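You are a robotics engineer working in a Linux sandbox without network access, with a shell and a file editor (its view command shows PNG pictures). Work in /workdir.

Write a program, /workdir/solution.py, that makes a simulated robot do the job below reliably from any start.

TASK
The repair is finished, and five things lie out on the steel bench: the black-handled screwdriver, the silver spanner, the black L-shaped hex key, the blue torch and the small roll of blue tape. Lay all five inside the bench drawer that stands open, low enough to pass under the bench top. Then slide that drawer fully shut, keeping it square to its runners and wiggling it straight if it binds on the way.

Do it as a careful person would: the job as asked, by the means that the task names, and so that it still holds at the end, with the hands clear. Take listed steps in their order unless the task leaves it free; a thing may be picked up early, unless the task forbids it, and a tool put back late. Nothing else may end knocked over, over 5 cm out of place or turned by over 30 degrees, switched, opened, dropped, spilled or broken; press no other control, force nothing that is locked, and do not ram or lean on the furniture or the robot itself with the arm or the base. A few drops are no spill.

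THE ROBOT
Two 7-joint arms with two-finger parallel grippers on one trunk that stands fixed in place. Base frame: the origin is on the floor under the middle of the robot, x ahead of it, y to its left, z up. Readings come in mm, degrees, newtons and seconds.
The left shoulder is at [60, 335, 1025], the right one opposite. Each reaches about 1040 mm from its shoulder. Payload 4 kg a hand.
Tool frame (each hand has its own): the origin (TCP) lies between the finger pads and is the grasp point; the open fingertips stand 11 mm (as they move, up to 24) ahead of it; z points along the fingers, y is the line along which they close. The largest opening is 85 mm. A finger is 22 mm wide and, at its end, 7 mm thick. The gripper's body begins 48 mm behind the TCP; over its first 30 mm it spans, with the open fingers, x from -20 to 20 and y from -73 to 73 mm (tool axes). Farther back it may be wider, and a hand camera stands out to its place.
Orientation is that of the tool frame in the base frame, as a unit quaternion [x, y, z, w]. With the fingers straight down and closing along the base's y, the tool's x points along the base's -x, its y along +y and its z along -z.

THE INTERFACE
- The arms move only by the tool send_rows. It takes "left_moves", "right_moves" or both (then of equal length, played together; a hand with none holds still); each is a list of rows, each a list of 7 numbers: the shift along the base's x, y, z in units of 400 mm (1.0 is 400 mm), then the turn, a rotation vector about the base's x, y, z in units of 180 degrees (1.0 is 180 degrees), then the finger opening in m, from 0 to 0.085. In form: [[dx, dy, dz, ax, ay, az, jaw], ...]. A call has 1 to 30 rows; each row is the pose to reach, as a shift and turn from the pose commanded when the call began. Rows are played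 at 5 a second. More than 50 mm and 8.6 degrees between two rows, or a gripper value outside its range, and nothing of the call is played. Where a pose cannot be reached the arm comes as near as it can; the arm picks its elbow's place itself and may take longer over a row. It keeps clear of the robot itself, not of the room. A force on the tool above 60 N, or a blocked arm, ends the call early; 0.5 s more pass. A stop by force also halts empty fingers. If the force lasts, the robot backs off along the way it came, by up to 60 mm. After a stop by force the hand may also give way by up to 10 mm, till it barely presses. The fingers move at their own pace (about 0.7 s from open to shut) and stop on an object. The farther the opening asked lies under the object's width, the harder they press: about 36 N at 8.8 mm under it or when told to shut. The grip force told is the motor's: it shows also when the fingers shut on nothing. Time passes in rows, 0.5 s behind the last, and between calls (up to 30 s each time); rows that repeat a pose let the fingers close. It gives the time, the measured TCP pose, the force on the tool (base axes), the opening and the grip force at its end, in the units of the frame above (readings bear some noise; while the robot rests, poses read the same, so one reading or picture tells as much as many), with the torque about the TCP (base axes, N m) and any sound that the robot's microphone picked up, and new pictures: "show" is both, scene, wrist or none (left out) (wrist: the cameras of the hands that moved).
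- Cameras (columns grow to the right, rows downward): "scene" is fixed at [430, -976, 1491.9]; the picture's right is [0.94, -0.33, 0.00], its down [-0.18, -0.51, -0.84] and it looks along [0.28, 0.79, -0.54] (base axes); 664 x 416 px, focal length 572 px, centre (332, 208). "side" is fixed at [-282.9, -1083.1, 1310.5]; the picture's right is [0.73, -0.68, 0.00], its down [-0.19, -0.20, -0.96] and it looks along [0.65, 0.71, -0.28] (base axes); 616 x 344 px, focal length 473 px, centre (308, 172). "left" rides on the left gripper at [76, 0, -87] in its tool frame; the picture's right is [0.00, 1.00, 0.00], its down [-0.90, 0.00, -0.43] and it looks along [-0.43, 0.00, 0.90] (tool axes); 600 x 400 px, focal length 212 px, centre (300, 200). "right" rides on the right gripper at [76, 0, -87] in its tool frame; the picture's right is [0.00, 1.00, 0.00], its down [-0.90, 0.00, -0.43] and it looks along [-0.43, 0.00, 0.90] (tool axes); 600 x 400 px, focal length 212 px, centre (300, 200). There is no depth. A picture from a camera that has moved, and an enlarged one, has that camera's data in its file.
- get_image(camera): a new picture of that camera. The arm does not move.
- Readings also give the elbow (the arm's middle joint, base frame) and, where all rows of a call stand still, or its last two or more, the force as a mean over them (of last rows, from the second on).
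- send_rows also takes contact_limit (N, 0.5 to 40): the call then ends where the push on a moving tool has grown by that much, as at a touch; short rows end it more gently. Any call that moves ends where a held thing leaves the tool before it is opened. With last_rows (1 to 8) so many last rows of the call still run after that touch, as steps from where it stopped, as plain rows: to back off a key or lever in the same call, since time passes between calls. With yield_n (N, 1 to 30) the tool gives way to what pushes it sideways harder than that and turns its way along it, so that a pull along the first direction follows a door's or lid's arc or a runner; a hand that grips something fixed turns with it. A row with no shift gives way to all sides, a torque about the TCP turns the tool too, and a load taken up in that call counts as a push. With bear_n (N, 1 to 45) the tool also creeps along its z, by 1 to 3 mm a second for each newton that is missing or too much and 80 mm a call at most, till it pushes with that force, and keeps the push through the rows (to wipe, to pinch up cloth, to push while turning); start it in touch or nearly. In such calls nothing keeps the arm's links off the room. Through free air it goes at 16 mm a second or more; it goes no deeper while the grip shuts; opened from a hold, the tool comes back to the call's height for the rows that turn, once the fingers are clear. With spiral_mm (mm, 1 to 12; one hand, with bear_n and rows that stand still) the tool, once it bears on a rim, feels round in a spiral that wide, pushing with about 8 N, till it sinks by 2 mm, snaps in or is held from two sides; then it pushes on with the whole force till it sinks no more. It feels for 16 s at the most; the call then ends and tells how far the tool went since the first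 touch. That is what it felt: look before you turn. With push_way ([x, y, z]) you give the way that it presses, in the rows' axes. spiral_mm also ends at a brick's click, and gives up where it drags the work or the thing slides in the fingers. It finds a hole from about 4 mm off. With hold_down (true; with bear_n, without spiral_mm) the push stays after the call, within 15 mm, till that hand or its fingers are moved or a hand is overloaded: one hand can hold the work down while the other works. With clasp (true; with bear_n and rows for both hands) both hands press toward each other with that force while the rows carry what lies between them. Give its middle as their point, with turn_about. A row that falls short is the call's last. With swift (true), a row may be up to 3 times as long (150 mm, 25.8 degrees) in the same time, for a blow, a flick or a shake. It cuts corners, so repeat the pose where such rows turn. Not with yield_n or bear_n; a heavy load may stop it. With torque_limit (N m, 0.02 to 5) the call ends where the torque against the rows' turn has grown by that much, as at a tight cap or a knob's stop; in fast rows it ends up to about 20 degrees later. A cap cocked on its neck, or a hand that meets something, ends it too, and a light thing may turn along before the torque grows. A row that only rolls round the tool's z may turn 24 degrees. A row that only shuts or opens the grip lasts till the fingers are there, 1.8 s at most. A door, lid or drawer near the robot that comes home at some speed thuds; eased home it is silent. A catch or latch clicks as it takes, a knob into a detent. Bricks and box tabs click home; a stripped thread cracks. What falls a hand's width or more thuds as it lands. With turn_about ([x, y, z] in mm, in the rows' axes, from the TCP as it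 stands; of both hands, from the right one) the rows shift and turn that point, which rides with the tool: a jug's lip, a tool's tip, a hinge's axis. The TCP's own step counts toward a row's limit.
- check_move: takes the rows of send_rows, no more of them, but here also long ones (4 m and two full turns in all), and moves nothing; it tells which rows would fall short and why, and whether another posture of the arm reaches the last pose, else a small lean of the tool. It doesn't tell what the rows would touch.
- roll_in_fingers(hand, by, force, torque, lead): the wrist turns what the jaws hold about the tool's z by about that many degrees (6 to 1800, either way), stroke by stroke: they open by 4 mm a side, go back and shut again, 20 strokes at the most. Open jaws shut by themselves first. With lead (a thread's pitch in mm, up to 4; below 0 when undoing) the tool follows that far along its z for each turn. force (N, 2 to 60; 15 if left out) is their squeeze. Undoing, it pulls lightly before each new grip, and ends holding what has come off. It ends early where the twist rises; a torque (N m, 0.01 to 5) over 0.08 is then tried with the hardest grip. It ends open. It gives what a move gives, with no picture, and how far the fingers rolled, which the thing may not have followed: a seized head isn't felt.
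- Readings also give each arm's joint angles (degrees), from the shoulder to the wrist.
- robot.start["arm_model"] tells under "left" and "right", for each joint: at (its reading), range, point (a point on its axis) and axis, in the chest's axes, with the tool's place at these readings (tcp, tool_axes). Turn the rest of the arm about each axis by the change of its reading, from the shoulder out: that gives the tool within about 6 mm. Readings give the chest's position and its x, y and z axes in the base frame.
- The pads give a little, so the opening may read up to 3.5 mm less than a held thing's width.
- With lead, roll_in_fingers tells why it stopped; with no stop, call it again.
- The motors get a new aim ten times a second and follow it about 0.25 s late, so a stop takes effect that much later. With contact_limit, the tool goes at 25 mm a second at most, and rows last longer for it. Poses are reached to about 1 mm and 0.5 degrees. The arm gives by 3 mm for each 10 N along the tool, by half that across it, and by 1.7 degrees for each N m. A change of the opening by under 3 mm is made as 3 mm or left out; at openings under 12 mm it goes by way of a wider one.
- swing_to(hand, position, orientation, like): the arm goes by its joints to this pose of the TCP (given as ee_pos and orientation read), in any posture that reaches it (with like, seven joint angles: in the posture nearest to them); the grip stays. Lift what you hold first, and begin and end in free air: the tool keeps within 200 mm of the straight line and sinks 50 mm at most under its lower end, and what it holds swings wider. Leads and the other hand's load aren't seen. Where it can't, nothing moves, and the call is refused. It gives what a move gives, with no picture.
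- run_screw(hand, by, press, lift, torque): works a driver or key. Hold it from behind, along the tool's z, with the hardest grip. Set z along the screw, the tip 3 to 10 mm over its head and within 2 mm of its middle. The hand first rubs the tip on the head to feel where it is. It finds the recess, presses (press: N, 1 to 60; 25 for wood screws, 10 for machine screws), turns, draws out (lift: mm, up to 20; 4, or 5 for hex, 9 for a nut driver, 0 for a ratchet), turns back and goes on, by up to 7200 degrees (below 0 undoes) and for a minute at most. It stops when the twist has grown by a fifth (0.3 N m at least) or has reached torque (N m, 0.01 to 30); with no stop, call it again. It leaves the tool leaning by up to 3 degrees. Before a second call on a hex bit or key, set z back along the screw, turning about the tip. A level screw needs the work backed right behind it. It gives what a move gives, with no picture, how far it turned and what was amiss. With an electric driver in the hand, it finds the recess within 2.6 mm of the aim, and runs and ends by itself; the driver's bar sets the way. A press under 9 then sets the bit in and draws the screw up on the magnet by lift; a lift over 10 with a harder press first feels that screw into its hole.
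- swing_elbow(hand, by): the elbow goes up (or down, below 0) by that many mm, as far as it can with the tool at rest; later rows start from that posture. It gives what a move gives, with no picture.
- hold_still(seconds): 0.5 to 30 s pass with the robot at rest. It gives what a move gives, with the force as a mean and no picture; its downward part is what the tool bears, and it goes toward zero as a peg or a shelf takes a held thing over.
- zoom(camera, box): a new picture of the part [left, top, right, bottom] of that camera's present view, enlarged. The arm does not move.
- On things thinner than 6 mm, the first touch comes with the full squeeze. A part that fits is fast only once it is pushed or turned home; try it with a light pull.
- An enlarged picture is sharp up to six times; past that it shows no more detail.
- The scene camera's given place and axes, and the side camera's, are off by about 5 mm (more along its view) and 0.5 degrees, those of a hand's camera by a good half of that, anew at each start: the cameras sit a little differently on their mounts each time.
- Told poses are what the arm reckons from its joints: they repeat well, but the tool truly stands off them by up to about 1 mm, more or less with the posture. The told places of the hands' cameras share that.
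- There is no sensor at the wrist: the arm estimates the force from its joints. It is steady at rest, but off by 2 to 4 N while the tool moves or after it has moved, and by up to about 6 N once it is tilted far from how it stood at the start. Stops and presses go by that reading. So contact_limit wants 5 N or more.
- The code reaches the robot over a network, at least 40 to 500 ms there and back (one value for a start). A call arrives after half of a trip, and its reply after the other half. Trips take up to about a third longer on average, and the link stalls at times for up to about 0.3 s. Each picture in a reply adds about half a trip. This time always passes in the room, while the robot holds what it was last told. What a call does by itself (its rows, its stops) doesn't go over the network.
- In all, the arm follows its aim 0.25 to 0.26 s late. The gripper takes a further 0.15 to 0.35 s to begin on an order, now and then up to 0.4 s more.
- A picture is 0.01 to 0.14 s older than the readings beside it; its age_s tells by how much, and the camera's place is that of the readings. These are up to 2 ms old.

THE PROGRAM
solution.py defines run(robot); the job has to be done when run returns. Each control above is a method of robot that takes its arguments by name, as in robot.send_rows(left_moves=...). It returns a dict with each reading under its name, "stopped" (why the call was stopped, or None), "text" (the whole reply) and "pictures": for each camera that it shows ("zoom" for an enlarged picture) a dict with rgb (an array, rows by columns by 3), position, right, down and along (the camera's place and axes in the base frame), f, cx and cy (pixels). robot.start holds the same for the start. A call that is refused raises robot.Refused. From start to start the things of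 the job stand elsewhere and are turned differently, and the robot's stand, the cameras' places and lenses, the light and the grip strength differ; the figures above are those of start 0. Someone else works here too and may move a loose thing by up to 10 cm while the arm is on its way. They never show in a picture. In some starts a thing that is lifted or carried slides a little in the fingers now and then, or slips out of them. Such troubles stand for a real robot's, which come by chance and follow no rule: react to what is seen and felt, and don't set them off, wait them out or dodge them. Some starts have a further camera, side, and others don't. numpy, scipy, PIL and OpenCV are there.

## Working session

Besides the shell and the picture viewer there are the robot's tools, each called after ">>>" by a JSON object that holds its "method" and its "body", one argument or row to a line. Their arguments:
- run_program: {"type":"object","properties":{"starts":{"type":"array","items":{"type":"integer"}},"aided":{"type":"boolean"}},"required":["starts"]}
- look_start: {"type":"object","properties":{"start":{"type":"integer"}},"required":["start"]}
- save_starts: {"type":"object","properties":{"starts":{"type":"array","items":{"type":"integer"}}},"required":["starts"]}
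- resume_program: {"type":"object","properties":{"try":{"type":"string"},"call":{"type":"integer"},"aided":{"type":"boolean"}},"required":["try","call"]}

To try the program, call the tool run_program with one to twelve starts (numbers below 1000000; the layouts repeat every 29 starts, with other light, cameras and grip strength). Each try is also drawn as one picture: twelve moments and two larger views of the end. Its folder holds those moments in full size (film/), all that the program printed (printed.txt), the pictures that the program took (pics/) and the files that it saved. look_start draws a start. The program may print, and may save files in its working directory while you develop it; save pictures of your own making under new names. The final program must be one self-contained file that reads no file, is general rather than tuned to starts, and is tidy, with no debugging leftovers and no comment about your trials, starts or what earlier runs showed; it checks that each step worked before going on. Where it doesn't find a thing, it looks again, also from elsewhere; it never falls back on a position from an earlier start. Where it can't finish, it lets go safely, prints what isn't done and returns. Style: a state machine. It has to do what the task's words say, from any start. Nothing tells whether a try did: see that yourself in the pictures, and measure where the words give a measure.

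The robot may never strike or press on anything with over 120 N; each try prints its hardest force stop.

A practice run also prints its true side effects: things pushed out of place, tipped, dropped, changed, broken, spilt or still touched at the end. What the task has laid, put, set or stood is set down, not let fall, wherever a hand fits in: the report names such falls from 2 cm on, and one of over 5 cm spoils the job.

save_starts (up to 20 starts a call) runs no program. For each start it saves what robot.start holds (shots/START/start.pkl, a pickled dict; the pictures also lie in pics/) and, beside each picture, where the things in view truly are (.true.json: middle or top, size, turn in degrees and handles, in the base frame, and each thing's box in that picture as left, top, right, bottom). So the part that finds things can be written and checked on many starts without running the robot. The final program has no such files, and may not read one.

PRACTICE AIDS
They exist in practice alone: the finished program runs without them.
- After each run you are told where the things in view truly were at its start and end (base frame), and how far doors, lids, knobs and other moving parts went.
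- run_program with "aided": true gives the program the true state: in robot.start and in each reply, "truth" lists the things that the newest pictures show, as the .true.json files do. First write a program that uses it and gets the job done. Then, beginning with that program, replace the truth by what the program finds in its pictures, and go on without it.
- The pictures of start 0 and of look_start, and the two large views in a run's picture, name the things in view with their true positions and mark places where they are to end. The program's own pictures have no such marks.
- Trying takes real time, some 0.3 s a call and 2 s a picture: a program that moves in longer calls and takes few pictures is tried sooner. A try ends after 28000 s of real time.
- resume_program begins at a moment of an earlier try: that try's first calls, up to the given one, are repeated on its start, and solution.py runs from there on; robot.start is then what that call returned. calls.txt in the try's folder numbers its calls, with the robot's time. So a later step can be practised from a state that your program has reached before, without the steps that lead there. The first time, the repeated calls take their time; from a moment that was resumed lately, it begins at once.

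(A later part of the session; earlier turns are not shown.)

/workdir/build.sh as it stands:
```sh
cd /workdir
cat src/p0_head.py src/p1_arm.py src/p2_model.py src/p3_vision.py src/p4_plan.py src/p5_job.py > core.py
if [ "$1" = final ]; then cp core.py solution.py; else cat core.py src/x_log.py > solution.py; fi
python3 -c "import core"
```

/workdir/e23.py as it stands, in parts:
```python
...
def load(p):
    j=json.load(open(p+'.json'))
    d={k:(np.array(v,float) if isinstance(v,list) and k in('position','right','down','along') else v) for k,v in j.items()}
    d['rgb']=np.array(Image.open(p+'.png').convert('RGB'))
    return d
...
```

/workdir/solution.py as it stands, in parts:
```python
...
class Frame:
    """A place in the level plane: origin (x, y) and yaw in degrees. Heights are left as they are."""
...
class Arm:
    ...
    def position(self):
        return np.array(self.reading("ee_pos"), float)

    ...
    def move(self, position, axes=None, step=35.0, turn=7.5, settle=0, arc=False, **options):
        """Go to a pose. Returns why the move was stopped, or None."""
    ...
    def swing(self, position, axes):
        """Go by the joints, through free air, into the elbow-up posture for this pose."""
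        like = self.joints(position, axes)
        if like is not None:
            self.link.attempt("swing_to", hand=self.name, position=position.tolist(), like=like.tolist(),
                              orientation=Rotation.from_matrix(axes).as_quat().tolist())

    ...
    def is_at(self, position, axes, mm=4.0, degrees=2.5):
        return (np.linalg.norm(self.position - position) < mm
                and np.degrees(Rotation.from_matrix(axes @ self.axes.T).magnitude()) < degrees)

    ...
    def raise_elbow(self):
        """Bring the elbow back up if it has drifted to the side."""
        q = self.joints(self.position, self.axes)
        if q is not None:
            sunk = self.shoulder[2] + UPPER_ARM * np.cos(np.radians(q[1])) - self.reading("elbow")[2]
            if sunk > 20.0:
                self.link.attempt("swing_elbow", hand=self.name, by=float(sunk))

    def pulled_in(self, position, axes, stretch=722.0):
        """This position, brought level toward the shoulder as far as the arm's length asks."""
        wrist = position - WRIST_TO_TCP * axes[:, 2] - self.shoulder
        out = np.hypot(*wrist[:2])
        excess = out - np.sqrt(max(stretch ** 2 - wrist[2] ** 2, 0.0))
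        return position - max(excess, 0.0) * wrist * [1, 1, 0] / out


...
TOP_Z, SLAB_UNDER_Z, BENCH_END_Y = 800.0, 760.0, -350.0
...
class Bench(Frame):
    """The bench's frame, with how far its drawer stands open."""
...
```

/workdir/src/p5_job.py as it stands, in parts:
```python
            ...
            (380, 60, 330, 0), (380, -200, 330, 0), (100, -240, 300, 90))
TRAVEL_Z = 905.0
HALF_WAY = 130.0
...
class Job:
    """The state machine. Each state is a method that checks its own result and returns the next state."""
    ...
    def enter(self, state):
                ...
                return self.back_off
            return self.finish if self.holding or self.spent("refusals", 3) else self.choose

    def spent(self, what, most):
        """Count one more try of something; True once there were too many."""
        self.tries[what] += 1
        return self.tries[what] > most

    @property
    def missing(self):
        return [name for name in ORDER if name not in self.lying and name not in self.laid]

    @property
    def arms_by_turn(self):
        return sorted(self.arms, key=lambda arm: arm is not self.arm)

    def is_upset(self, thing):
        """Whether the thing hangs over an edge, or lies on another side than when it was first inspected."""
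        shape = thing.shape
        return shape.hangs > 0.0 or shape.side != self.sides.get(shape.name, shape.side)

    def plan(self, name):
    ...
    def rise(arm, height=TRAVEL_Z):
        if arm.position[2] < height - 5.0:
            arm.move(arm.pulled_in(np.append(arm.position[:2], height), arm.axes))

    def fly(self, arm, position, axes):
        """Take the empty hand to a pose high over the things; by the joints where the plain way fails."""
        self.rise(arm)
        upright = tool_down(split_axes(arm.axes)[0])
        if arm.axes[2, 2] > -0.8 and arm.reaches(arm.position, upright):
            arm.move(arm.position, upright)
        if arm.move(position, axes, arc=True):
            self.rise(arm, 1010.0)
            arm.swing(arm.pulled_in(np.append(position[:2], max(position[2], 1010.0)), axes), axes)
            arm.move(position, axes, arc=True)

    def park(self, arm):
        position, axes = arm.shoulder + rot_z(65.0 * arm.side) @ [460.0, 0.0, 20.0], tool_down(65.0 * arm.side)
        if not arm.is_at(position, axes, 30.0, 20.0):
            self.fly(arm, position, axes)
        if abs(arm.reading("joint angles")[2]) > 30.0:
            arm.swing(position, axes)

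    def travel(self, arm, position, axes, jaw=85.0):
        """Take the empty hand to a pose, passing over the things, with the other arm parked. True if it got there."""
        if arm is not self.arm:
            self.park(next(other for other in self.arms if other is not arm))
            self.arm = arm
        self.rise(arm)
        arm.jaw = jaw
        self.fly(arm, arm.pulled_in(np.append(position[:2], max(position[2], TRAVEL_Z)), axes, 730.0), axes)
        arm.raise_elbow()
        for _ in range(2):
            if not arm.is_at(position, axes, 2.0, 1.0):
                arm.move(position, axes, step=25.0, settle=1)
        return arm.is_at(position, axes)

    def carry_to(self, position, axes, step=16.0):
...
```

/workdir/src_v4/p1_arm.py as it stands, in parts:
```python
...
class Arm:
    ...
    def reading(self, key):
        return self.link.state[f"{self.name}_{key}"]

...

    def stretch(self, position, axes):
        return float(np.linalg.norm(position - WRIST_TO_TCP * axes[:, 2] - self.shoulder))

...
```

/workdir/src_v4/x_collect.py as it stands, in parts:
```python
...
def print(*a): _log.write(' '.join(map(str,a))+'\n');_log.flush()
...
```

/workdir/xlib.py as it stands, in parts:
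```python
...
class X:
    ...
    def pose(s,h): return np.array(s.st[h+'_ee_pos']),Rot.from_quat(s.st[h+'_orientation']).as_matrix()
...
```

```bash
cd /workdir && python3 - <<'E'
def sub(f,a,b):
    s=open(f).read(); assert s.count(a)==1,(f,a,s.count(a)); open(f,'w').write(s.replace(a,b))
F='src/p5_job.py'
sub(F,'TRAVEL_Z = 905.0','TRAVEL_Z, SWING_Z = 905.0, 1010.0')
sub(F,'''    def fly(self, arm, position, axes):
''','''    def swing_over(self, arm, position, axes):
        """Rise well clear of everything and go by the joints into the elbow-up posture over this pose."""
        self.rise(arm, SWING_Z)
        arm.swing(arm.pulled_in(np.append(position[:2], max(position[2], SWING_Z)), axes), axes)

    def fly(self, arm, position, axes):
''')
sub(F,'''            self.rise(arm, 1010.0)
            arm.swing(arm.pulled_in(np.append(position[:2], max(position[2], 1010.0)), axes), axes)
''','''            self.swing_over(arm, position, axes)
''')
sub(F,'''        self.fly(arm, arm.pulled_in(np.append(position[:2], max(position[2], TRAVEL_Z)), axes, 730.0), axes)
        arm.raise_elbow()
        for _ in range(2):
            if not arm.is_at(position, axes, 2.0, 1.0):
                arm.move(position, axes, step=25.0, settle=1)
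        return arm.is_at(position, axes)
''','''        over = arm.pulled_in(np.append(position[:2], max(position[2], TRAVEL_Z)), axes, 730.0)
        self.fly(arm, over, axes)
        arm.raise_elbow()
        for again in (False, True):
            if again and not arm.is_at(position, axes, 12.0, 5.0):
                self.swing_over(arm, over, axes)
                arm.move(over, axes)
            if not arm.is_at(position, axes, 2.0, 1.0):
                arm.move(position, axes, step=25.0, settle=1)
        return arm.is_at(position, axes)
''')
E
cat > src/x_res3.py <<'E'


def _run(self):
    self.bench = Bench(Frame(560.0, -48.0, 0.0), 130.0); self.arm = self.arms[1]
    state = self.push_handle
    while state is not None:
        state = self.enter(state)
Job.run = _run
E
sh build.sh && cat src/x_res3.py >> solution.py; grep -n "start1030\|start1031" /dev/null; for r in 035_start1030 035_start1031 041_start1056 051_start2070; do echo $r; awk '/STATE push_handle/{f=1} f' runs/$r/log.txt | cut -c1-150 | head -9; done
```

```text
035_start1030
STATE push_handle torch
   208 t436 send_ r 13  [-131.1    1.6  904.7] w 32.0 F [1.1, 0.2, -0.3] q3 24.3  
   209 t439 send_ r 12  [-173.3   -0.2  905.1] w 32.0 F [0.4, -0.2, 0.3] q3 68.3  
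   210 t441 swing r 0  [-173.1    0.2  905.1] w 32.0 F [-0.8, -1.0, 1.4] q3 56.4  
   211 t443 send_ r 8  [-172.6   -0.1  829.9] w 32.0 F [0.5, -0.7, 1.8] q3 50.6  
   212 t444 send_ r 5  [-172.6   -0.2  829.7] w 32.0 F [0.5, -0.8, 1.8] q3 50.5  
   213 t445 send_ r 3  [-172.6   -0.1  829.8] w 28.2 F [0.5, -0.8, 1.8] q3 50.5  
   214 t447 send_ r 6  [-210.8   -0.4  883.2] w 28.2 F [-0.1, 0.2, 0.2] q3 62.8  
   215 t448 send_ r 1  [-210.9   -0.5  904.5] w 28.2 F [0.5, 0.3, 1.0] q3 67.0  
035_start1031
STATE push_handle torch
   155 t349 send_ l 13  [-131.3   -2.6  905.3] w 31.6 F [0.0, 2.0, 1.6] q3 10.2  
   156 t352 send_ l 12  [-172.7   -0.3  905.4] w 31.6 F [1.9, 1.0, 1.2] q3 65.1  
   157 t354 swing l 0  [-172.7   -0.4  905.2] w 31.6 F [0.8, 2.2, 3.1] q3 60.5  
   158 t355 send_ l 8  [-172.9    0.3  848.5] w 31.6 F [1.9, 1.9, 2.5] q3 55.9  
   159 t356 send_ l 5  [-173.     0.6  848.3] w 31.6 F [1.8, 0.7, 2.1] q3 55.8  
   160 t357 send_ l 3  [-173.     0.6  848.4] w 27.5 F [1.5, 0.9, 1.9] q3 55.8  
   161 t359 send_ l 6  [-210.1    0.5  902.1] w 27.5 F [1.6, 2.6, 1.0] q3 73.0  
STATE push_handle torch
041_start1056
STATE push_handle torch
   208 t449 send_ r 13  [-132.5    3.4  905.1] w 31.6 F [0.7, -1.4, -0.6] q3 -37.4  
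   209 t452 send_ r 12  [-172.9   -0.1  904.4] w 31.6 F [1.7, -0.9, -2.2] q3 -46.4  
   210 t454 send_ r 8  [-173.7   -0.5  748.8] w 31.6 F [0.4, -1.2, -0.6] q3 -34.2  
   211 t458 send_ r 16 10.0 [-163.6   -0.1  734.5] w 31.6 F [1.7, 0.4, -1.2] q3 -47.6  
   212 t462 send_ r 16 10.0 [-153.7   -0.6  721.2] w 31.6 F [0.0, -1.0, -1.8] q3 -60.9  
   213 t464 send_ r 16 10.0 [-147.4    0.5  713.9] w 31.6 F [-0.2, 0.8, -1.4] q3 -76.6  
   214 t465 send_ r 10 10.0 [-146.     1.4  714. ] w 31.6 F [-0.1, 0.6, -2.0] q3 -76.8  
   215 t466 send_ r 3  [-146.     1.4  714.1] w 27.6 F [-0.2, 0.7, -1.8] q3 -76.8  
051_start2070
STATE push_handle torch
   162 t371 send_ l 13  [-131.6   -2.9  904.8] w 31.5 F [-0.3, -0.6, -0.4] q3 7.7  
   163 t374 send_ l 12  [-173.     0.9  904.8] w 31.5 F [-1.1, -0.5, 0.8] q3 61.2  
   164 t375 swing l 0  [-172.8    0.6  905. ] w 31.5 F [-0.3, 0.8, 1.0] q3 57.9  
   165 t376 send_ l 8  [-173.2    0.4  833.7] w 31.5 F [-0.7, 1.0, 1.8] q3 51.5  
   166 t377 send_ l 5  [-173.1    0.1  832.7] w 31.5 F [-1.0, 0.1, 2.2] q3 51.3  
   167 t379 send_ l 3  [-173.1    0.2  832.7] w 27.6 F [-0.9, 0.1, 2.0] q3 51.3  
   168 t380 send_ l 6  [-210.6    0.8  885.1] w 27.6 F [-0.8, 0.8, 0.2] q3 63.9  
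   169 t381 send_ l 1  [-210.9    0.1  905.4] w 27.6 F [-1.6, -0.8, 0.5] q3 68.0  
```

>>> {"method": "resume_program", "body": {
  "try": "051_start2016",
  "call": 185
}}

```text
start 2016: the program ran to its end; ended at 422 s after 19 calls; force stops 0; side effects: none; picture: runs/052_start2016/film.png
truly, at the start (base frame, mm): hex key middle [765.0, -266.0, 803.0], turned -127.0 degrees; inside of the right bench drawer top [570.0, -48.0, 639.0], turned -90.0 degrees; cross screwdriver middle [835.0, 92.0, 815.0], turned 98.0 degrees; spanner middle [662.0, -68.0, 804.0], turned -85.0 degrees; insulating tape middle [946.0, 146.0, 809.0], turned 173.0 degrees; torch middle [940.0, -169.0, 822.0], turned 47.0 degrees; right bench drawer middle [468.0, -48.0, 673.0], slid to 260.0 (shut 0.0, open 340.0)
truly, at the end (base frame, mm): hex key middle [759.0, -183.0, 642.0], turned -90.0 degrees; cross screwdriver middle [696.0, -136.0, 654.0], turned 91.0 degrees; spanner middle [745.0, -29.0, 643.0], turned -90.0 degrees; insulating tape middle [739.0, 104.0, 648.0], turned 100.0 degrees; torch middle [690.0, 64.0, 661.0], turned 105.0 degrees; right bench drawer middle [728.0, -48.0, 673.0], slid to 0.0 (shut 0.0, open 340.0)
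truly, parts that move: right bench drawer slides from 0 (shut) to 340 (open) mm: 260 at the start, -0 to 260 on the way, 0 at the end; left bench drawer slides from 0 (shut) to 340 (open) mm: 0 at the start, 0 to 0 on the way, 0 at the end
Not done: the screwdriver is not in the drawer; the spanner is not in the drawer; the hex key is not in the drawer; the tape is not in the drawer; the torch is not in the drawer.
```

```bash
cd /workdir && cut -c1-150 runs/052_start2016/log.txt | head -24
```

```text
STATE push_handle 
   1 t375 send_ r 13  [-131.8    3.3  904.6] w 31.4 F [-1.2, -0.1, 1.4] q3 28.7  
   2 t378 send_ r 12  [-173.2   -0.5  904.8] w 31.4 F [0.1, -0.3, 1.0] q3 69.9  
   3 t380 swing r 0  [-173.2   -0.2  904.8] w 31.4 F [-0.6, 0.2, 1.0] q3 57.3  
   4 t382 send_ r 8  [-173.5   -0.2  748.7] w 31.4 F [-0.5, 0.4, 1.8] q3 40.7  
   5 t385 send_ r 11 10.0 [-143.5    0.1  706.3] w 31.4 F [-0.3, -0.1, 1.3] q3 35.4  
   6 t387 send_ r 5 10.0 [-139.2    0.2  700.2] w 31.4 F [0.4, -0.2, 0.9] q3 34.9  
   7 t388 send_ r 3  [-137.5    0.3  701.7] w 9.6 F [2.1, 1.5, 4.1] q3 35.3  
   8 t392 send_ r 17 18.0 [-74.9   0.4 698. ] w 9.6 F [-5.0, -0.4, 9.3] q3 42.7  
   9 t396 send_ r 13 18.0 [-23.4   0.5 697.8] w 9.6 F [-2.1, 1.5, 10.1] q3 44.5  
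   10 t400 send_ r 20 10.0 [ -9.5   0.4 697.5] w 9.6 F [-6.8, 0.5, 9.1] q3 44.6  
   11 t402 send_ r 20 10.0 [ -9.5   0.4 697.5] w 9.6 F [-0.8, 0.9, 0.9] q3 44.4 row 5 (right hand): TOUCH 
   12 t405 send_ r 12 16.0 [ -9.2   0.4 697.4] w 9.6 F [-1.2, 0.0, 1.3] q3 44.1 row 12 (right hand): TOUCH 
   13 t406 send_ r 3  [ -9.    0.2 696.6] w 28.5 F [-0.1, 0.8, 1.0] q3 44.1  
   14 t408 send_ r 6  [-62.1  -0.2 734.8] w 28.5 F [-0.4, 0.7, 0.6] q3 45.1  
   15 t411 send_ r 5  [-63.6   0.2 904.5] w 28.5 F [-0.3, 0.0, 0.0] q3 56.6  
STATE finish 
   16 t413 send_ r 8  [-62.9   0.7 904.6] w 28.5 F [-1.5, 0.6, -0.2] q3 50.8  
   17 t416 send_ r 14  [ -32.5 -435.9  976.8] w 28.5 F [-0.2, 1.8, 0.0] q3 50.4  
   18 t420 send_ r 13  [-304.9 -704.4 1045.6] w 28.5 F [-0.4, 1.0, 1.6] q3 49.6  
   19 t422 swing r 0  [-305.2 -704.1 1045.3] w 28.5 F [-0.8, -0.5, 1.5] q3 1.9  
STATE report 
```

```bash
cd /workdir && sed -i 's/Frame(560.0, -48.0, 0.0), 130.0); self.arm = self.arms\[1\]/Frame(510.0, 52.0, 0.0), 130.0); self.arm = self.arms[0]/' src/x_res3.py && sh build.sh && cat src/x_res3.py >> solution.py && python3 -c "
import pickle,glob
print(pickle.load(open(sorted(glob.glob('runs/035_start1031/p*stock.pkl'))[-1],'rb'))['bench'])"
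```

```text
(np.float64(510.85), np.float64(53.166666666666664), -0.4733333333333576, np.float64(261.5))
```

>>> {"method": "resume_program", "body": {
  "try": "035_start1031",
  "call": 154
}}

```text
start 1031: the program ran to its end; ended at 414 s after 26 calls; force stops 0; side effects: none; picture: runs/053_start1031/film.png
truly, at the start (base frame, mm): hex key middle [577.0, -227.0, 803.0], turned 20.0 degrees; inside of the right bench drawer top [520.0, 52.0, 639.0], turned -90.0 degrees; cross screwdriver middle [609.0, 335.0, 815.0], turned -34.0 degrees; spanner middle [566.0, -89.0, 804.0], turned 140.0 degrees; insulating tape middle [878.0, 135.0, 809.0], turned -98.0 degrees; torch middle [795.0, 101.0, 822.0], turned -95.0 degrees; right bench drawer middle [418.0, 52.0, 673.0], slid to 260.0 (shut 0.0, open 340.0)
truly, at the end (base frame, mm): hex key middle [708.0, -86.0, 642.0], turned -91.0 degrees; cross screwdriver middle [641.0, -40.0, 654.0], turned -94.0 degrees; spanner middle [696.0, 73.0, 643.0], turned 90.0 degrees; insulating tape middle [697.0, 208.0, 648.0], turned -28.0 degrees; torch middle [633.0, 169.0, 661.0], turned -92.0 degrees; right bench drawer middle [678.0, 52.0, 673.0], slid to -0.0 (shut 0.0, open 340.0)
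truly, parts that move: right bench drawer slides from 0 (shut) to 340 (open) mm: 260 at the start, 0 to 260 on the way, -0 at the end
Not done: the screwdriver is not in the drawer; the spanner is not in the drawer; the hex key is not in the drawer; the tape is not in the drawer; the torch is not in the drawer.
```

```bash
cd /workdir && cut -c1-150 runs/053_start1031/log.txt | head -26
```

```text
STATE push_handle 
   1 t349 send_ l 13  [-131.2   -1.5  905.1] w 31.6 F [-1.0, 1.8, 1.4] q3 -37.6  
   2 t352 send_ l 12  [-173.3   -0.3  904.3] w 31.6 F [1.6, 0.7, 1.5] q3 -45.1  
   3 t355 send_ l 8  [-173.9    0.3  748.7] w 31.6 F [0.1, 1.3, 2.0] q3 -33.1  
   4 t358 send_ l 16 10.0 [-163.2   -0.4  735.1] w 31.6 F [0.6, 2.4, 1.5] q3 -44.7  
   5 t362 send_ l 16 10.0 [-153.5    0.3  720.3] w 31.6 F [2.2, 2.6, 0.9] q3 -57.4  
   6 t365 send_ l 16 10.0 [-146.8   -0.8  713.1] w 31.6 F [1.5, 2.0, 1.9] q3 -80.3  
   7 t366 send_ l 9 10.0 [-145.7   -1.2  713.1] w 31.6 F [1.5, 2.1, 1.0] q3 -80.4  
   8 t367 send_ l 3  [-145.8   -1.2  713.1] w 27.5 F [3.6, 1.2, 1.5] q3 -80.3  
   9 t368 send_ l 6  [-146.8   -0.7  716.8] w 27.5 F [1.3, 1.6, 0.6] q3 -81.1  
   10 t370 send_ l 6  [-147.1   -0.6  904.8] w 27.5 F [3.6, 2.3, 0.8] q3 -92.4  
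STATE push_handle 
   11 t373 send_ l 16  [-172.7   -0.8  905.3] w 31.6 F [0.9, 1.9, 3.4] q3 -88.7  
   12 t377 swing l 0  [-172.4   -0.2  905. ] w 31.6 F [1.7, 0.5, 1.9] q3 -27.2  
   13 t379 send_ l 8  [-174.    -0.6  748.3] w 31.6 F [2.1, 0.8, 2.3] q3 -20.6  
   14 t382 send_ l 11 10.0 [-142.9    0.   707.4] w 31.6 F [0.3, 0.0, 2.1] q3 -18.5  
   15 t383 send_ l 6 10.0 [-139.5    0.6  699. ] w 31.6 F [2.3, 0.6, 0.8] q3 -18.2  
   16 t385 send_ l 3  [-137.2    0.3  701. ] w 10.0 F [3.3, 1.5, 2.1] q3 -17.2  
   17 t389 send_ l 17 18.0 [-75.2   0.4 696.8] w 9.5 F [-3.1, 1.7, 3.9] q3 -10.9  
   18 t393 send_ l 13 18.0 [-23.8   0.2 696.2] w 10.0 F [-1.9, 4.1, 4.7] q3 -7.3  
   19 t397 send_ l 20 10.0 [-12.3   0.2 696.2] w 9.5 F [1.0, 2.9, 1.0] q3 -7.0 row 20 (left hand): TOUCH thud
   20 t400 send_ l 13 16.0 [-12.2   0.1 696.1] w 9.5 F [-1.0, 4.9, 1.5] q3 -7.1 row 11 (left hand): TOUCH 
   21 t402 send_ l 3  [-11.9  -1.1 696.3] w 28.4 F [1.7, 2.7, 3.5] q3 -7.0  
   22 t404 send_ l 6  [-66.   -0.6 733.3] w 28.4 F [3.8, 1.6, 2.3] q3 -11.2  
   23 t405 send_ l 5  [-65.3  -0.4 905. ] w 28.4 F [2.4, 1.8, 0.5] q3 -14.1  
STATE finish 
```

```bash
cd /workdir && python3 - <<'E'
def sub(f,a,b):
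    s=open(f).read(); assert s.count(a)==1,(f,a,s.count(a)); open(f,'w').write(s.replace(a,b))
F='src/p5_job.py'
sub(F,'''        for again in (False, True):
            if again and not arm.is_at(position, axes, 12.0, 5.0):
                self.swing_over(arm, over, axes)
                arm.move(over, axes)
''','''        if position[2] < SLAB_UNDER_Z and arm.elbow_is_out:
            self.swing_over(arm, over, axes)
            arm.move(over, axes)
        for _ in range(2):
''')
sub(F,'''        if abs(arm.reading("joint angles")[2]) > 30.0:
''','''        if arm.elbow_is_out:
''')
sub('src/p1_arm.py','''    def stretch(self, position, axes):
''','''    @property
    def elbow_is_out(self):
        return abs(self.reading("joint angles")[2]) > 30.0

    def stretch(self, position, axes):
''')
E
sh build.sh && cat src/x_res3.py >> solution.py
```

```text
(no output)
```

>>> {"method": "resume_program", "body": {
  "try": "035_start1031",
  "call": 154
}}

```text
start 1031: the program ran to its end; ended at 408 s after 22 calls; force stops 0; side effects: none; picture: runs/054_start1031/film.png
truly, at the start (base frame, mm): hex key middle [577.0, -227.0, 803.0], turned 20.0 degrees; inside of the right bench drawer top [520.0, 52.0, 639.0], turned -90.0 degrees; cross screwdriver middle [609.0, 335.0, 815.0], turned -34.0 degrees; spanner middle [566.0, -89.0, 804.0], turned 140.0 degrees; insulating tape middle [878.0, 135.0, 809.0], turned -98.0 degrees; torch middle [795.0, 101.0, 822.0], turned -95.0 degrees; right bench drawer middle [418.0, 52.0, 673.0], slid to 260.0 (shut 0.0, open 340.0)
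truly, at the end (base frame, mm): hex key middle [708.0, -86.0, 642.0], turned -91.0 degrees; cross screwdriver middle [641.0, -40.0, 654.0], turned -94.0 degrees; spanner middle [696.0, 73.0, 643.0], turned 90.0 degrees; insulating tape middle [697.0, 208.0, 648.0], turned -28.0 degrees; torch middle [633.0, 169.0, 661.0], turned -92.0 degrees; right bench drawer middle [678.0, 52.0, 673.0], slid to 0.0 (shut 0.0, open 340.0)
truly, parts that move: right bench drawer slides from 0 (shut) to 340 (open) mm: 260 at the start, 0 to 260 on the way, 0 at the end
Not done: the screwdriver is not in the drawer; the spanner is not in the drawer; the hex key is not in the drawer; the tape is not in the drawer; the torch is not in the drawer.
```

```bash
cd /workdir && cut -c1-130 runs/054_start1031/log.txt | head -18; sh build.sh
```

```text
STATE push_handle 
   1 t349 send_ l 13  [-131.3   -1.7  904.7] w 31.6 F [-0.3, 1.8, 1.6] q3 -37.8  
   2 t352 send_ l 12  [-173.4    0.   905.3] w 31.6 F [1.8, 1.1, 1.6] q3 -45.0  
   3 t354 send_ l 3  [-173.9   -0.3 1009.8] w 31.6 F [0.0, 1.9, 0.8] q3 -52.1  
   4 t357 swing l 0  [-173.5   -0.1 1010.4] w 31.6 F [2.2, 1.6, -0.3] q3 -2.7  
   5 t358 send_ l 4  [-173.3    0.3  904.6] w 31.6 F [1.2, 1.4, 1.3] q3 4.0  
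   6 t360 send_ l 8  [-173.    -0.1  748.7] w 31.6 F [1.3, 3.6, 3.7] q3 4.9  
   7 t363 send_ l 11 10.0 [-143.5    0.   706.7] w 31.6 F [0.1, -0.3, 2.4] q3 3.3  
   8 t365 send_ l 6 10.0 [-139.     0.1  700.1] w 31.6 F [2.3, 1.3, 2.5] q3 2.9  
   9 t367 send_ l 3  [-137.2    0.3  701.4] w 10.0 F [4.3, 1.6, 2.8] q3 2.9  
   10 t371 send_ l 17 18.0 [-75.6   0.  697.1] w 10.0 F [-2.4, 3.0, 6.4] q3 7.2  
   11 t374 send_ l 13 18.0 [-23.7  -0.1 696.7] w 10.0 F [-3.2, 0.1, 5.9] q3 10.2  
   12 t379 send_ l 20 10.0 [-13.    0.  696.6] w 9.5 F [0.1, 2.4, 3.6] q3 10.6 row 20 (left hand): TOUCH thud
   13 t382 send_ l 14 16.0 [-12.9   0.  696.5] w 9.5 F [0.8, 1.7, 3.9] q3 10.6 row 12 (left hand): TOUCH 
   14 t384 send_ l 3  [-12.8  -0.1 695.6] w 28.4 F [1.2, 2.8, 2.3] q3 10.5  
   15 t386 send_ l 6  [-66.5  -0.3 733. ] w 28.4 F [0.4, 1.4, 3.5] q3 8.1  
   16 t387 send_ l 5  [-65.8  -0.6 904.7] w 28.4 F [2.2, 1.3, 0.2] q3 15.5  
STATE finish 
```

```bash
cd /workdir && rm -rf src_v5 && cp -r src src_v5 && sh build.sh final && cmp core.py solution.py && awk 'length > 120 {print FNR": "length}' solution.py; grep -c "pickle\|truth\|open(" solution.py; md5sum solution.py
```

```text
0
ca82682207e1424d4034681e92f6a7a4  solution.py
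```

>>> {"method": "run_program", "body": {
  "starts": [1083,1084,1085,1086,1087,1088,1089,1090,1091,1092,1093,1094]
}}

```text
start 1083: the program ran to its end; ended at 363 s after 162 calls; force stops 0; side effects: none; picture: runs/055_start1083/film.png
truly, at the start (base frame, mm): hex key middle [737.0, -129.0, 803.0], turned 93.0 degrees; inside of the right bench drawer top [520.0, 52.0, 639.0], turned -90.0 degrees; cross screwdriver middle [785.0, 334.0, 815.0], turned -25.0 degrees; spanner middle [560.0, -44.0, 804.0], turned 119.0 degrees; insulating tape middle [764.0, 16.0, 809.0], turned 110.0 degrees; torch middle [858.0, -111.0, 822.0], turned -3.0 degrees; right bench drawer middle [418.0, 52.0, 673.0], slid to 260.0 (shut 0.0, open 340.0)
truly, at the end (base frame, mm): hex key middle [707.0, -91.0, 642.0], turned -90.0 degrees; cross screwdriver middle [651.0, -47.0, 654.0], turned -84.0 degrees; spanner middle [691.0, 67.0, 643.0], turned 91.0 degrees; insulating tape middle [705.0, 207.0, 648.0], turned 123.0 degrees; torch middle [642.0, 157.0, 661.0], turned -90.0 degrees; right bench drawer middle [678.0, 52.0, 673.0], slid to 0.0 (shut 0.0, open 340.0)
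truly, parts that move: right bench drawer slides from 0 (shut) to 340 (open) mm: 260 at the start, 0 to 260 on the way, 0 at the end
All five things are in the drawer and it is shut.

start 1084: the program ran to its end; ended at 554 s after 235 calls; force stops 0; side effects: none; picture: runs/055_start1084/film.png
truly, at the start (base frame, mm): hex key middle [672.0, -205.0, 803.0], turned -37.0 degrees; inside of the right bench drawer top [570.0, 52.0, 639.0], turned -90.0 degrees; cross screwdriver middle [822.0, 402.0, 815.0], turned 117.0 degrees; spanner middle [614.0, 22.0, 804.0], turned 82.0 degrees; insulating tape middle [769.0, 38.0, 809.0], turned 4.0 degrees; torch middle [743.0, -66.0, 822.0], turned -171.0 degrees; right bench drawer middle [468.0, 52.0, 673.0], slid to 260.0 (shut 0.0, open 340.0)
truly, at the end (base frame, mm): hex key middle [729.0, 188.0, 642.0], turned 90.0 degrees; cross screwdriver middle [697.0, 144.0, 651.0], turned 88.0 degrees; spanner middle [742.0, -49.0, 643.0], turned 91.0 degrees; insulating tape middle [763.0, 88.0, 648.0], turned 75.0 degrees; torch middle [696.0, -58.0, 661.0], turned -90.0 degrees; right bench drawer middle [728.0, 52.0, 673.0], slid to 0.0 (shut 0.0, open 340.0)
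truly, parts that move: right bench drawer slides from 0 (shut) to 340 (open) mm: 260 at the start, -0 to 260 on the way, 0 at the end; tare button slides from 0 (shut) to 2 (open) mm: -0 at the start, -0 to -0 on the way, -0 at the end
The screwdriver slipped out of the fingers.
The hex key slipped out of the fingers.
All five things are in the drawer and it is shut.

start 1085: the program ran to its end; ended at 430 s after 174 calls; force stops 0; side effects: none; picture: runs/055_start1085/film.png
truly, at the start (base frame, mm): hex key middle [515.0, -881.0, 803.0], turned -173.0 degrees; inside of the right bench drawer top [546.0, -472.0, 639.0], turned -135.0 degrees; cross screwdriver middle [865.0, -341.0, 815.0], turned 30.0 degrees; spanner middle [663.0, -428.0, 804.0], turned 4.0 degrees; insulating tape middle [844.0, -518.0, 809.0], turned 171.0 degrees; torch middle [830.0, -669.0, 822.0], turned 144.0 degrees; right bench drawer middle [474.0, -400.0, 673.0], slid to 260.0 (shut 0.0, open 340.0)
truly, at the end (base frame, mm): hex key middle [580.0, -705.0, 642.0], turned -135.0 degrees; cross screwdriver middle [572.0, -633.0, 654.0], turned -134.0 degrees; spanner middle [679.0, -579.0, 643.0], turned 46.0 degrees; insulating tape middle [784.0, -490.0, 648.0], turned -173.0 degrees; torch middle [717.0, -484.0, 661.0], turned -135.0 degrees; right bench drawer middle [658.0, -584.0, 673.0], slid to 0.0 (shut 0.0, open 340.0)
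truly, parts that move: right bench drawer slides from 0 (shut) to 340 (open) mm: 260 at the start, -0 to 260 on the way, 0 at the end
The screwdriver slipped out of the fingers.
All five things are in the drawer and it is shut.

start 1086: the program ran to its end; ended at 498 s after 221 calls; force stops 0; side effects: none; picture: runs/055_start1086/film.png
truly, at the start (base frame, mm): hex key middle [570.0, -299.0, 803.0], turned -62.0 degrees; inside of the right bench drawer top [470.0, -48.0, 639.0], turned -90.0 degrees; cross screwdriver middle [703.0, 255.0, 815.0], turned 34.0 degrees; spanner middle [624.0, 18.0, 804.0], turned 136.0 degrees; insulating tape middle [515.0, 208.0, 809.0], turned -180.0 degrees; torch middle [748.0, -236.0, 822.0], turned 173.0 degrees; right bench drawer middle [368.0, -48.0, 673.0], slid to 260.0 (shut 0.0, open 340.0)
truly, at the end (base frame, mm): hex key middle [656.0, -180.0, 642.0], turned -90.0 degrees; cross screwdriver middle [597.0, -146.0, 654.0], turned -89.0 degrees; spanner middle [641.0, -32.0, 643.0], turned 91.0 degrees; insulating tape middle [644.0, 94.0, 648.0], turned 60.0 degrees; torch middle [596.0, 38.0, 661.0], turned 105.0 degrees; right bench drawer middle [628.0, -48.0, 673.0], slid to 0.0 (shut 0.0, open 340.0)
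truly, parts that move: right bench drawer slides from 0 (shut) to 340 (open) mm: 260 at the start, -0 to 263.6 on the way, 0 at the end
The screwdriver slipped out of the fingers.
The hex key slipped out of the fingers.
The hex key slipped out of the fingers.
All five things are in the drawer and it is shut.

start 1087: the program ran to its end; ended at 556 s after 260 calls; force stops 0; side effects: none; picture: runs/055_start1087/film.png
truly, at the start (base frame, mm): hex key middle [733.0, -324.0, 803.0], turned -126.0 degrees; inside of the right bench drawer top [670.0, -48.0, 639.0], turned -90.0 degrees; cross screwdriver middle [761.0, 366.0, 815.0], turned -91.0 degrees; spanner middle [752.0, -124.0, 804.0], turned 94.0 degrees; insulating tape middle [755.0, 214.0, 809.0], turned -99.0 degrees; torch middle [985.0, -101.0, 822.0], turned 178.0 degrees; right bench drawer middle [568.0, -48.0, 673.0], slid to 260.0 (shut 0.0, open 340.0)
truly, at the end (base frame, mm): hex key middle [860.0, 93.0, 642.0], turned -90.0 degrees; cross screwdriver middle [808.0, 50.0, 654.0], turned 85.0 degrees; spanner middle [846.0, -147.0, 643.0], turned 91.0 degrees; insulating tape middle [864.0, -12.0, 648.0], turned -109.0 degrees; torch middle [797.0, -157.0, 661.0], turned -90.0 degrees; right bench drawer middle [828.0, -48.0, 673.0], slid to -0.0 (shut 0.0, open 340.0)
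truly, parts that move: right bench drawer slides from 0 (shut) to 340 (open) mm: 260 at the start, 0 to 260 on the way, -0 at the end; tare button slides from 0 (shut) to 2 (open) mm: -0 at the start, -0 to -0 on the way, -0 at the end
The tape slipped out of the fingers.
The tape slipped out of the fingers.
All five things are in the drawer and it is shut.

start 1088: the program ran to its end; ended at 515 s after 238 calls; force stops 0; side effects: none; picture: runs/055_start1088/film.png
truly, at the start (base frame, mm): hex key middle [765.0, -266.0, 803.0], turned -127.0 degrees; inside of the right bench drawer top [570.0, -48.0, 639.0], turned -90.0 degrees; cross screwdriver middle [835.0, 92.0, 815.0], turned 98.0 degrees; spanner middle [662.0, -68.0, 804.0], turned -85.0 degrees; insulating tape middle [946.0, 146.0, 809.0], turned 173.0 degrees; torch middle [940.0, -169.0, 822.0], turned 47.0 degrees; right bench drawer middle [468.0, -48.0, 673.0], slid to 260.0 (shut 0.0, open 340.0)
truly, at the end (base frame, mm): hex key middle [761.0, -191.0, 642.0], turned -91.0 degrees; cross screwdriver middle [690.0, -136.0, 654.0], turned 89.0 degrees; spanner middle [746.0, -35.0, 643.0], turned -90.0 degrees; insulating tape middle [762.0, 101.0, 648.0], turned 60.0 degrees; torch middle [692.0, 56.0, 661.0], turned 89.0 degrees; right bench drawer middle [728.0, -48.0, 673.0], slid to -0.0 (shut 0.0, open 340.0)
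truly, parts that move: right bench drawer slides from 0 (shut) to 340 (open) mm: 260 at the start, 0 to 260 on the way, -0 at the end; left bench drawer slides from 0 (shut) to 340 (open) mm: 0 at the start, 0 to 0 on the way, 0 at the end
The tape slipped out of the fingers.
All five things are in the drawer and it is shut.

start 1089: the program ran to its end; ended at 425 s after 175 calls; force stops 0; side effects: none; picture: runs/055_start1089/film.png
truly, at the start (base frame, mm): hex key middle [577.0, -227.0, 803.0], turned 20.0 degrees; inside of the right bench drawer top [520.0, 52.0, 639.0], turned -90.0 degrees; cross screwdriver middle [609.0, 335.0, 815.0], turned -34.0 degrees; spanner middle [566.0, -89.0, 804.0], turned 140.0 degrees; insulating tape middle [878.0, 135.0, 809.0], turned -98.0 degrees; torch middle [795.0, 101.0, 822.0], turned -95.0 degrees; right bench drawer middle [418.0, 52.0, 673.0], slid to 260.0 (shut 0.0, open 340.0)
truly, at the end (base frame, mm): hex key middle [681.0, -84.0, 642.0], turned 90.0 degrees; cross screwdriver middle [645.0, -41.0, 654.0], turned -87.0 degrees; spanner middle [693.0, 71.0, 643.0], turned 91.0 degrees; insulating tape middle [695.0, 211.0, 648.0], turned -30.0 degrees; torch middle [633.0, 162.0, 661.0], turned -91.0 degrees; right bench drawer middle [678.0, 52.0, 673.0], slid to 0.0 (shut 0.0, open 340.0)
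truly, parts that move: right bench drawer slides from 0 (shut) to 340 (open) mm: 260 at the start, -0 to 260.1 on the way, 0 at the end; tare button slides from 0 (shut) to 2 (open) mm: -0 at the start, -0 to -0 on the way, -0 at the end
All five things are in the drawer and it is shut.

start 1090: the program ran to its end; ended at 434 s after 197 calls; force stops 0; side effects: none; picture: runs/055_start1090/film.png
truly, at the start (base frame, mm): hex key middle [753.0, -133.0, 803.0], turned -57.0 degrees; inside of the right bench drawer top [670.0, 52.0, 639.0], turned -90.0 degrees; cross screwdriver middle [885.0, 419.0, 815.0], turned 8.0 degrees; spanner middle [707.0, 21.0, 804.0], turned 50.0 degrees; insulating tape middle [974.0, 234.0, 809.0], turned -139.0 degrees; torch middle [960.0, -95.0, 822.0], turned 53.0 degrees; right bench drawer middle [568.0, 52.0, 673.0], slid to 260.0 (shut 0.0, open 340.0)
truly, at the end (base frame, mm): hex key middle [829.0, -88.0, 642.0], turned 89.0 degrees; cross screwdriver middle [796.0, 149.0, 654.0], turned 89.0 degrees; spanner middle [844.0, 151.0, 643.0], turned 91.0 degrees; insulating tape middle [851.0, 9.0, 648.0], turned 72.0 degrees; torch middle [790.0, -59.0, 661.0], turned 104.0 degrees; right bench drawer middle [828.0, 52.0, 673.0], slid to -0.0 (shut 0.0, open 340.0)
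truly, parts that move: right bench drawer slides from 0 (shut) to 340 (open) mm: 260 at the start, -0 to 260 on the way, -0 at the end
All five things are in the drawer and it is shut.

start 1091: the program ran to its end; ended at 450 s after 206 calls; force stops 0; side effects: none; picture: runs/055_start1091/film.png
truly, at the start (base frame, mm): hex key middle [788.0, -210.0, 803.0], turned -169.0 degrees; inside of the right bench drawer top [620.0, 2.0, 639.0], turned -90.0 degrees; cross screwdriver middle [677.0, 232.0, 815.0], turned 83.0 degrees; spanner middle [708.0, -54.0, 804.0], turned 80.0 degrees; insulating tape middle [970.0, 88.0, 809.0], turned 162.0 degrees; torch middle [949.0, -213.0, 822.0], turned 154.0 degrees; right bench drawer middle [518.0, 2.0, 673.0], slid to 260.0 (shut 0.0, open 340.0)
truly, at the end (base frame, mm): hex key middle [812.0, -137.0, 642.0], turned -90.0 degrees; cross screwdriver middle [745.0, 94.0, 654.0], turned 91.0 degrees; spanner middle [796.0, 104.0, 643.0], turned 91.0 degrees; insulating tape middle [807.0, -47.0, 648.0], turned 23.0 degrees; torch middle [744.0, -100.0, 661.0], turned -91.0 degrees; right bench drawer middle [778.0, 2.0, 673.0], slid to -0.0 (shut 0.0, open 340.0)
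truly, parts that move: right bench drawer slides from 0 (shut) to 340 (open) mm: 260 at the start, -0 to 260 on the way, -0 at the end; left bench drawer slides from 0 (shut) to 340 (open) mm: 0 at the start, 0 to 0 on the way, 0 at the end
All five things are in the drawer and it is shut.

start 1092: the program ran to its end; ended at 470 s after 188 calls; force stops 0; side effects: none; picture: runs/055_start1092/film.png
truly, at the start (base frame, mm): hex key middle [696.0, -17.0, 803.0], turned -94.0 degrees; inside of the right bench drawer top [520.0, 102.0, 639.0], turned -90.0 degrees; cross screwdriver middle [644.0, 521.0, 815.0], turned -60.0 degrees; spanner middle [595.0, 129.0, 804.0], turned -72.0 degrees; insulating tape middle [856.0, 362.0, 809.0], turned 76.0 degrees; torch middle [721.0, -143.0, 822.0], turned 148.0 degrees; right bench drawer middle [418.0, 102.0, 673.0], slid to 260.0 (shut 0.0, open 340.0)
truly, at the end (base frame, mm): hex key middle [709.0, 242.0, 642.0], turned -90.0 degrees; cross screwdriver middle [646.0, 184.0, 654.0], turned -89.0 degrees; spanner middle [696.0, -6.0, 643.0], turned -89.0 degrees; insulating tape middle [709.0, 136.0, 648.0], turned 30.0 degrees; torch middle [644.0, -16.0, 661.0], turned 90.0 degrees; right bench drawer middle [678.0, 102.0, 673.0], slid to -0.0 (shut 0.0, open 340.0)
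truly, parts that move: right bench drawer slides from 0 (shut) to 340 (open) mm: 260 at the start, -0 to 260 on the way, -0 at the end; tare button slides from 0 (shut) to 2 (open) mm: -0 at the start, -0 to -0 on the way, -0 at the end
The screwdriver slipped out of the fingers.
All five things are in the drawer and it is shut.

start 1093: the program ran to its end; ended at 456 s after 200 calls; force stops 0; side effects: none; picture: runs/055_start1093/film.png
truly, at the start (base frame, mm): hex key middle [562.0, -278.0, 803.0], turned -148.0 degrees; inside of the right bench drawer top [470.0, -48.0, 639.0], turned -90.0 degrees; cross screwdriver middle [561.0, 182.0, 815.0], turned -157.0 degrees; spanner middle [487.0, -121.0, 804.0], turned -74.0 degrees; insulating tape middle [875.0, 114.0, 809.0], turned 146.0 degrees; torch middle [752.0, -55.0, 822.0], turned 166.0 degrees; right bench drawer middle [368.0, -48.0, 673.0], slid to 260.0 (shut 0.0, open 340.0)
truly, at the end (base frame, mm): hex key middle [659.0, -184.0, 642.0], turned -91.0 degrees; cross screwdriver middle [592.0, -136.0, 654.0], turned 91.0 degrees; spanner middle [646.0, -28.0, 643.0], turned -89.0 degrees; insulating tape middle [640.0, 99.0, 648.0], turned 72.0 degrees; torch middle [593.0, 46.0, 661.0], turned 105.0 degrees; right bench drawer middle [628.0, -48.0, 673.0], slid to 0.0 (shut 0.0, open 340.0)
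truly, parts that move: right bench drawer slides from 0 (shut) to 340 (open) mm: 260 at the start, -0 to 260 on the way, 0 at the end; left bench drawer slides from 0 (shut) to 340 (open) mm: 0 at the start, 0 to 0 on the way, 0 at the end
All five things are in the drawer and it is shut.

start 1094: the program ran to its end; ended at 517 s after 244 calls; force stops 0; side effects: none; picture: runs/055_start1094/film.png
truly, at the start (base frame, mm): hex key middle [875.0, -223.0, 803.0], turned -21.0 degrees; inside of the right bench drawer top [620.0, 2.0, 639.0], turned -90.0 degrees; cross screwdriver middle [853.0, 52.0, 815.0], turned 118.0 degrees; spanner middle [679.0, 68.0, 804.0], turned 6.0 degrees; insulating tape middle [864.0, 264.0, 809.0], turned -134.0 degrees; torch middle [720.0, -280.0, 822.0], turned 104.0 degrees; right bench drawer middle [518.0, 2.0, 673.0], slid to 260.0 (shut 0.0, open 340.0)
truly, at the end (base frame, mm): hex key middle [808.0, 153.0, 642.0], turned -76.0 degrees; cross screwdriver middle [746.0, 93.0, 654.0], turned 87.0 degrees; spanner middle [793.0, 17.0, 643.0], turned -90.0 degrees; insulating tape middle [795.0, -159.0, 648.0], turned -165.0 degrees; torch middle [729.0, -114.0, 661.0], turned 90.0 degrees; right bench drawer middle [778.0, 2.0, 673.0], slid to -0.0 (shut 0.0, open 340.0)
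truly, parts that move: right bench drawer slides from 0 (shut) to 340 (open) mm: 260 at the start, -0 to 260 on the way, -0 at the end
The tape slipped out of the fingers.
The tape slipped out of the fingers.
All five things are in the drawer and it is shut.
```

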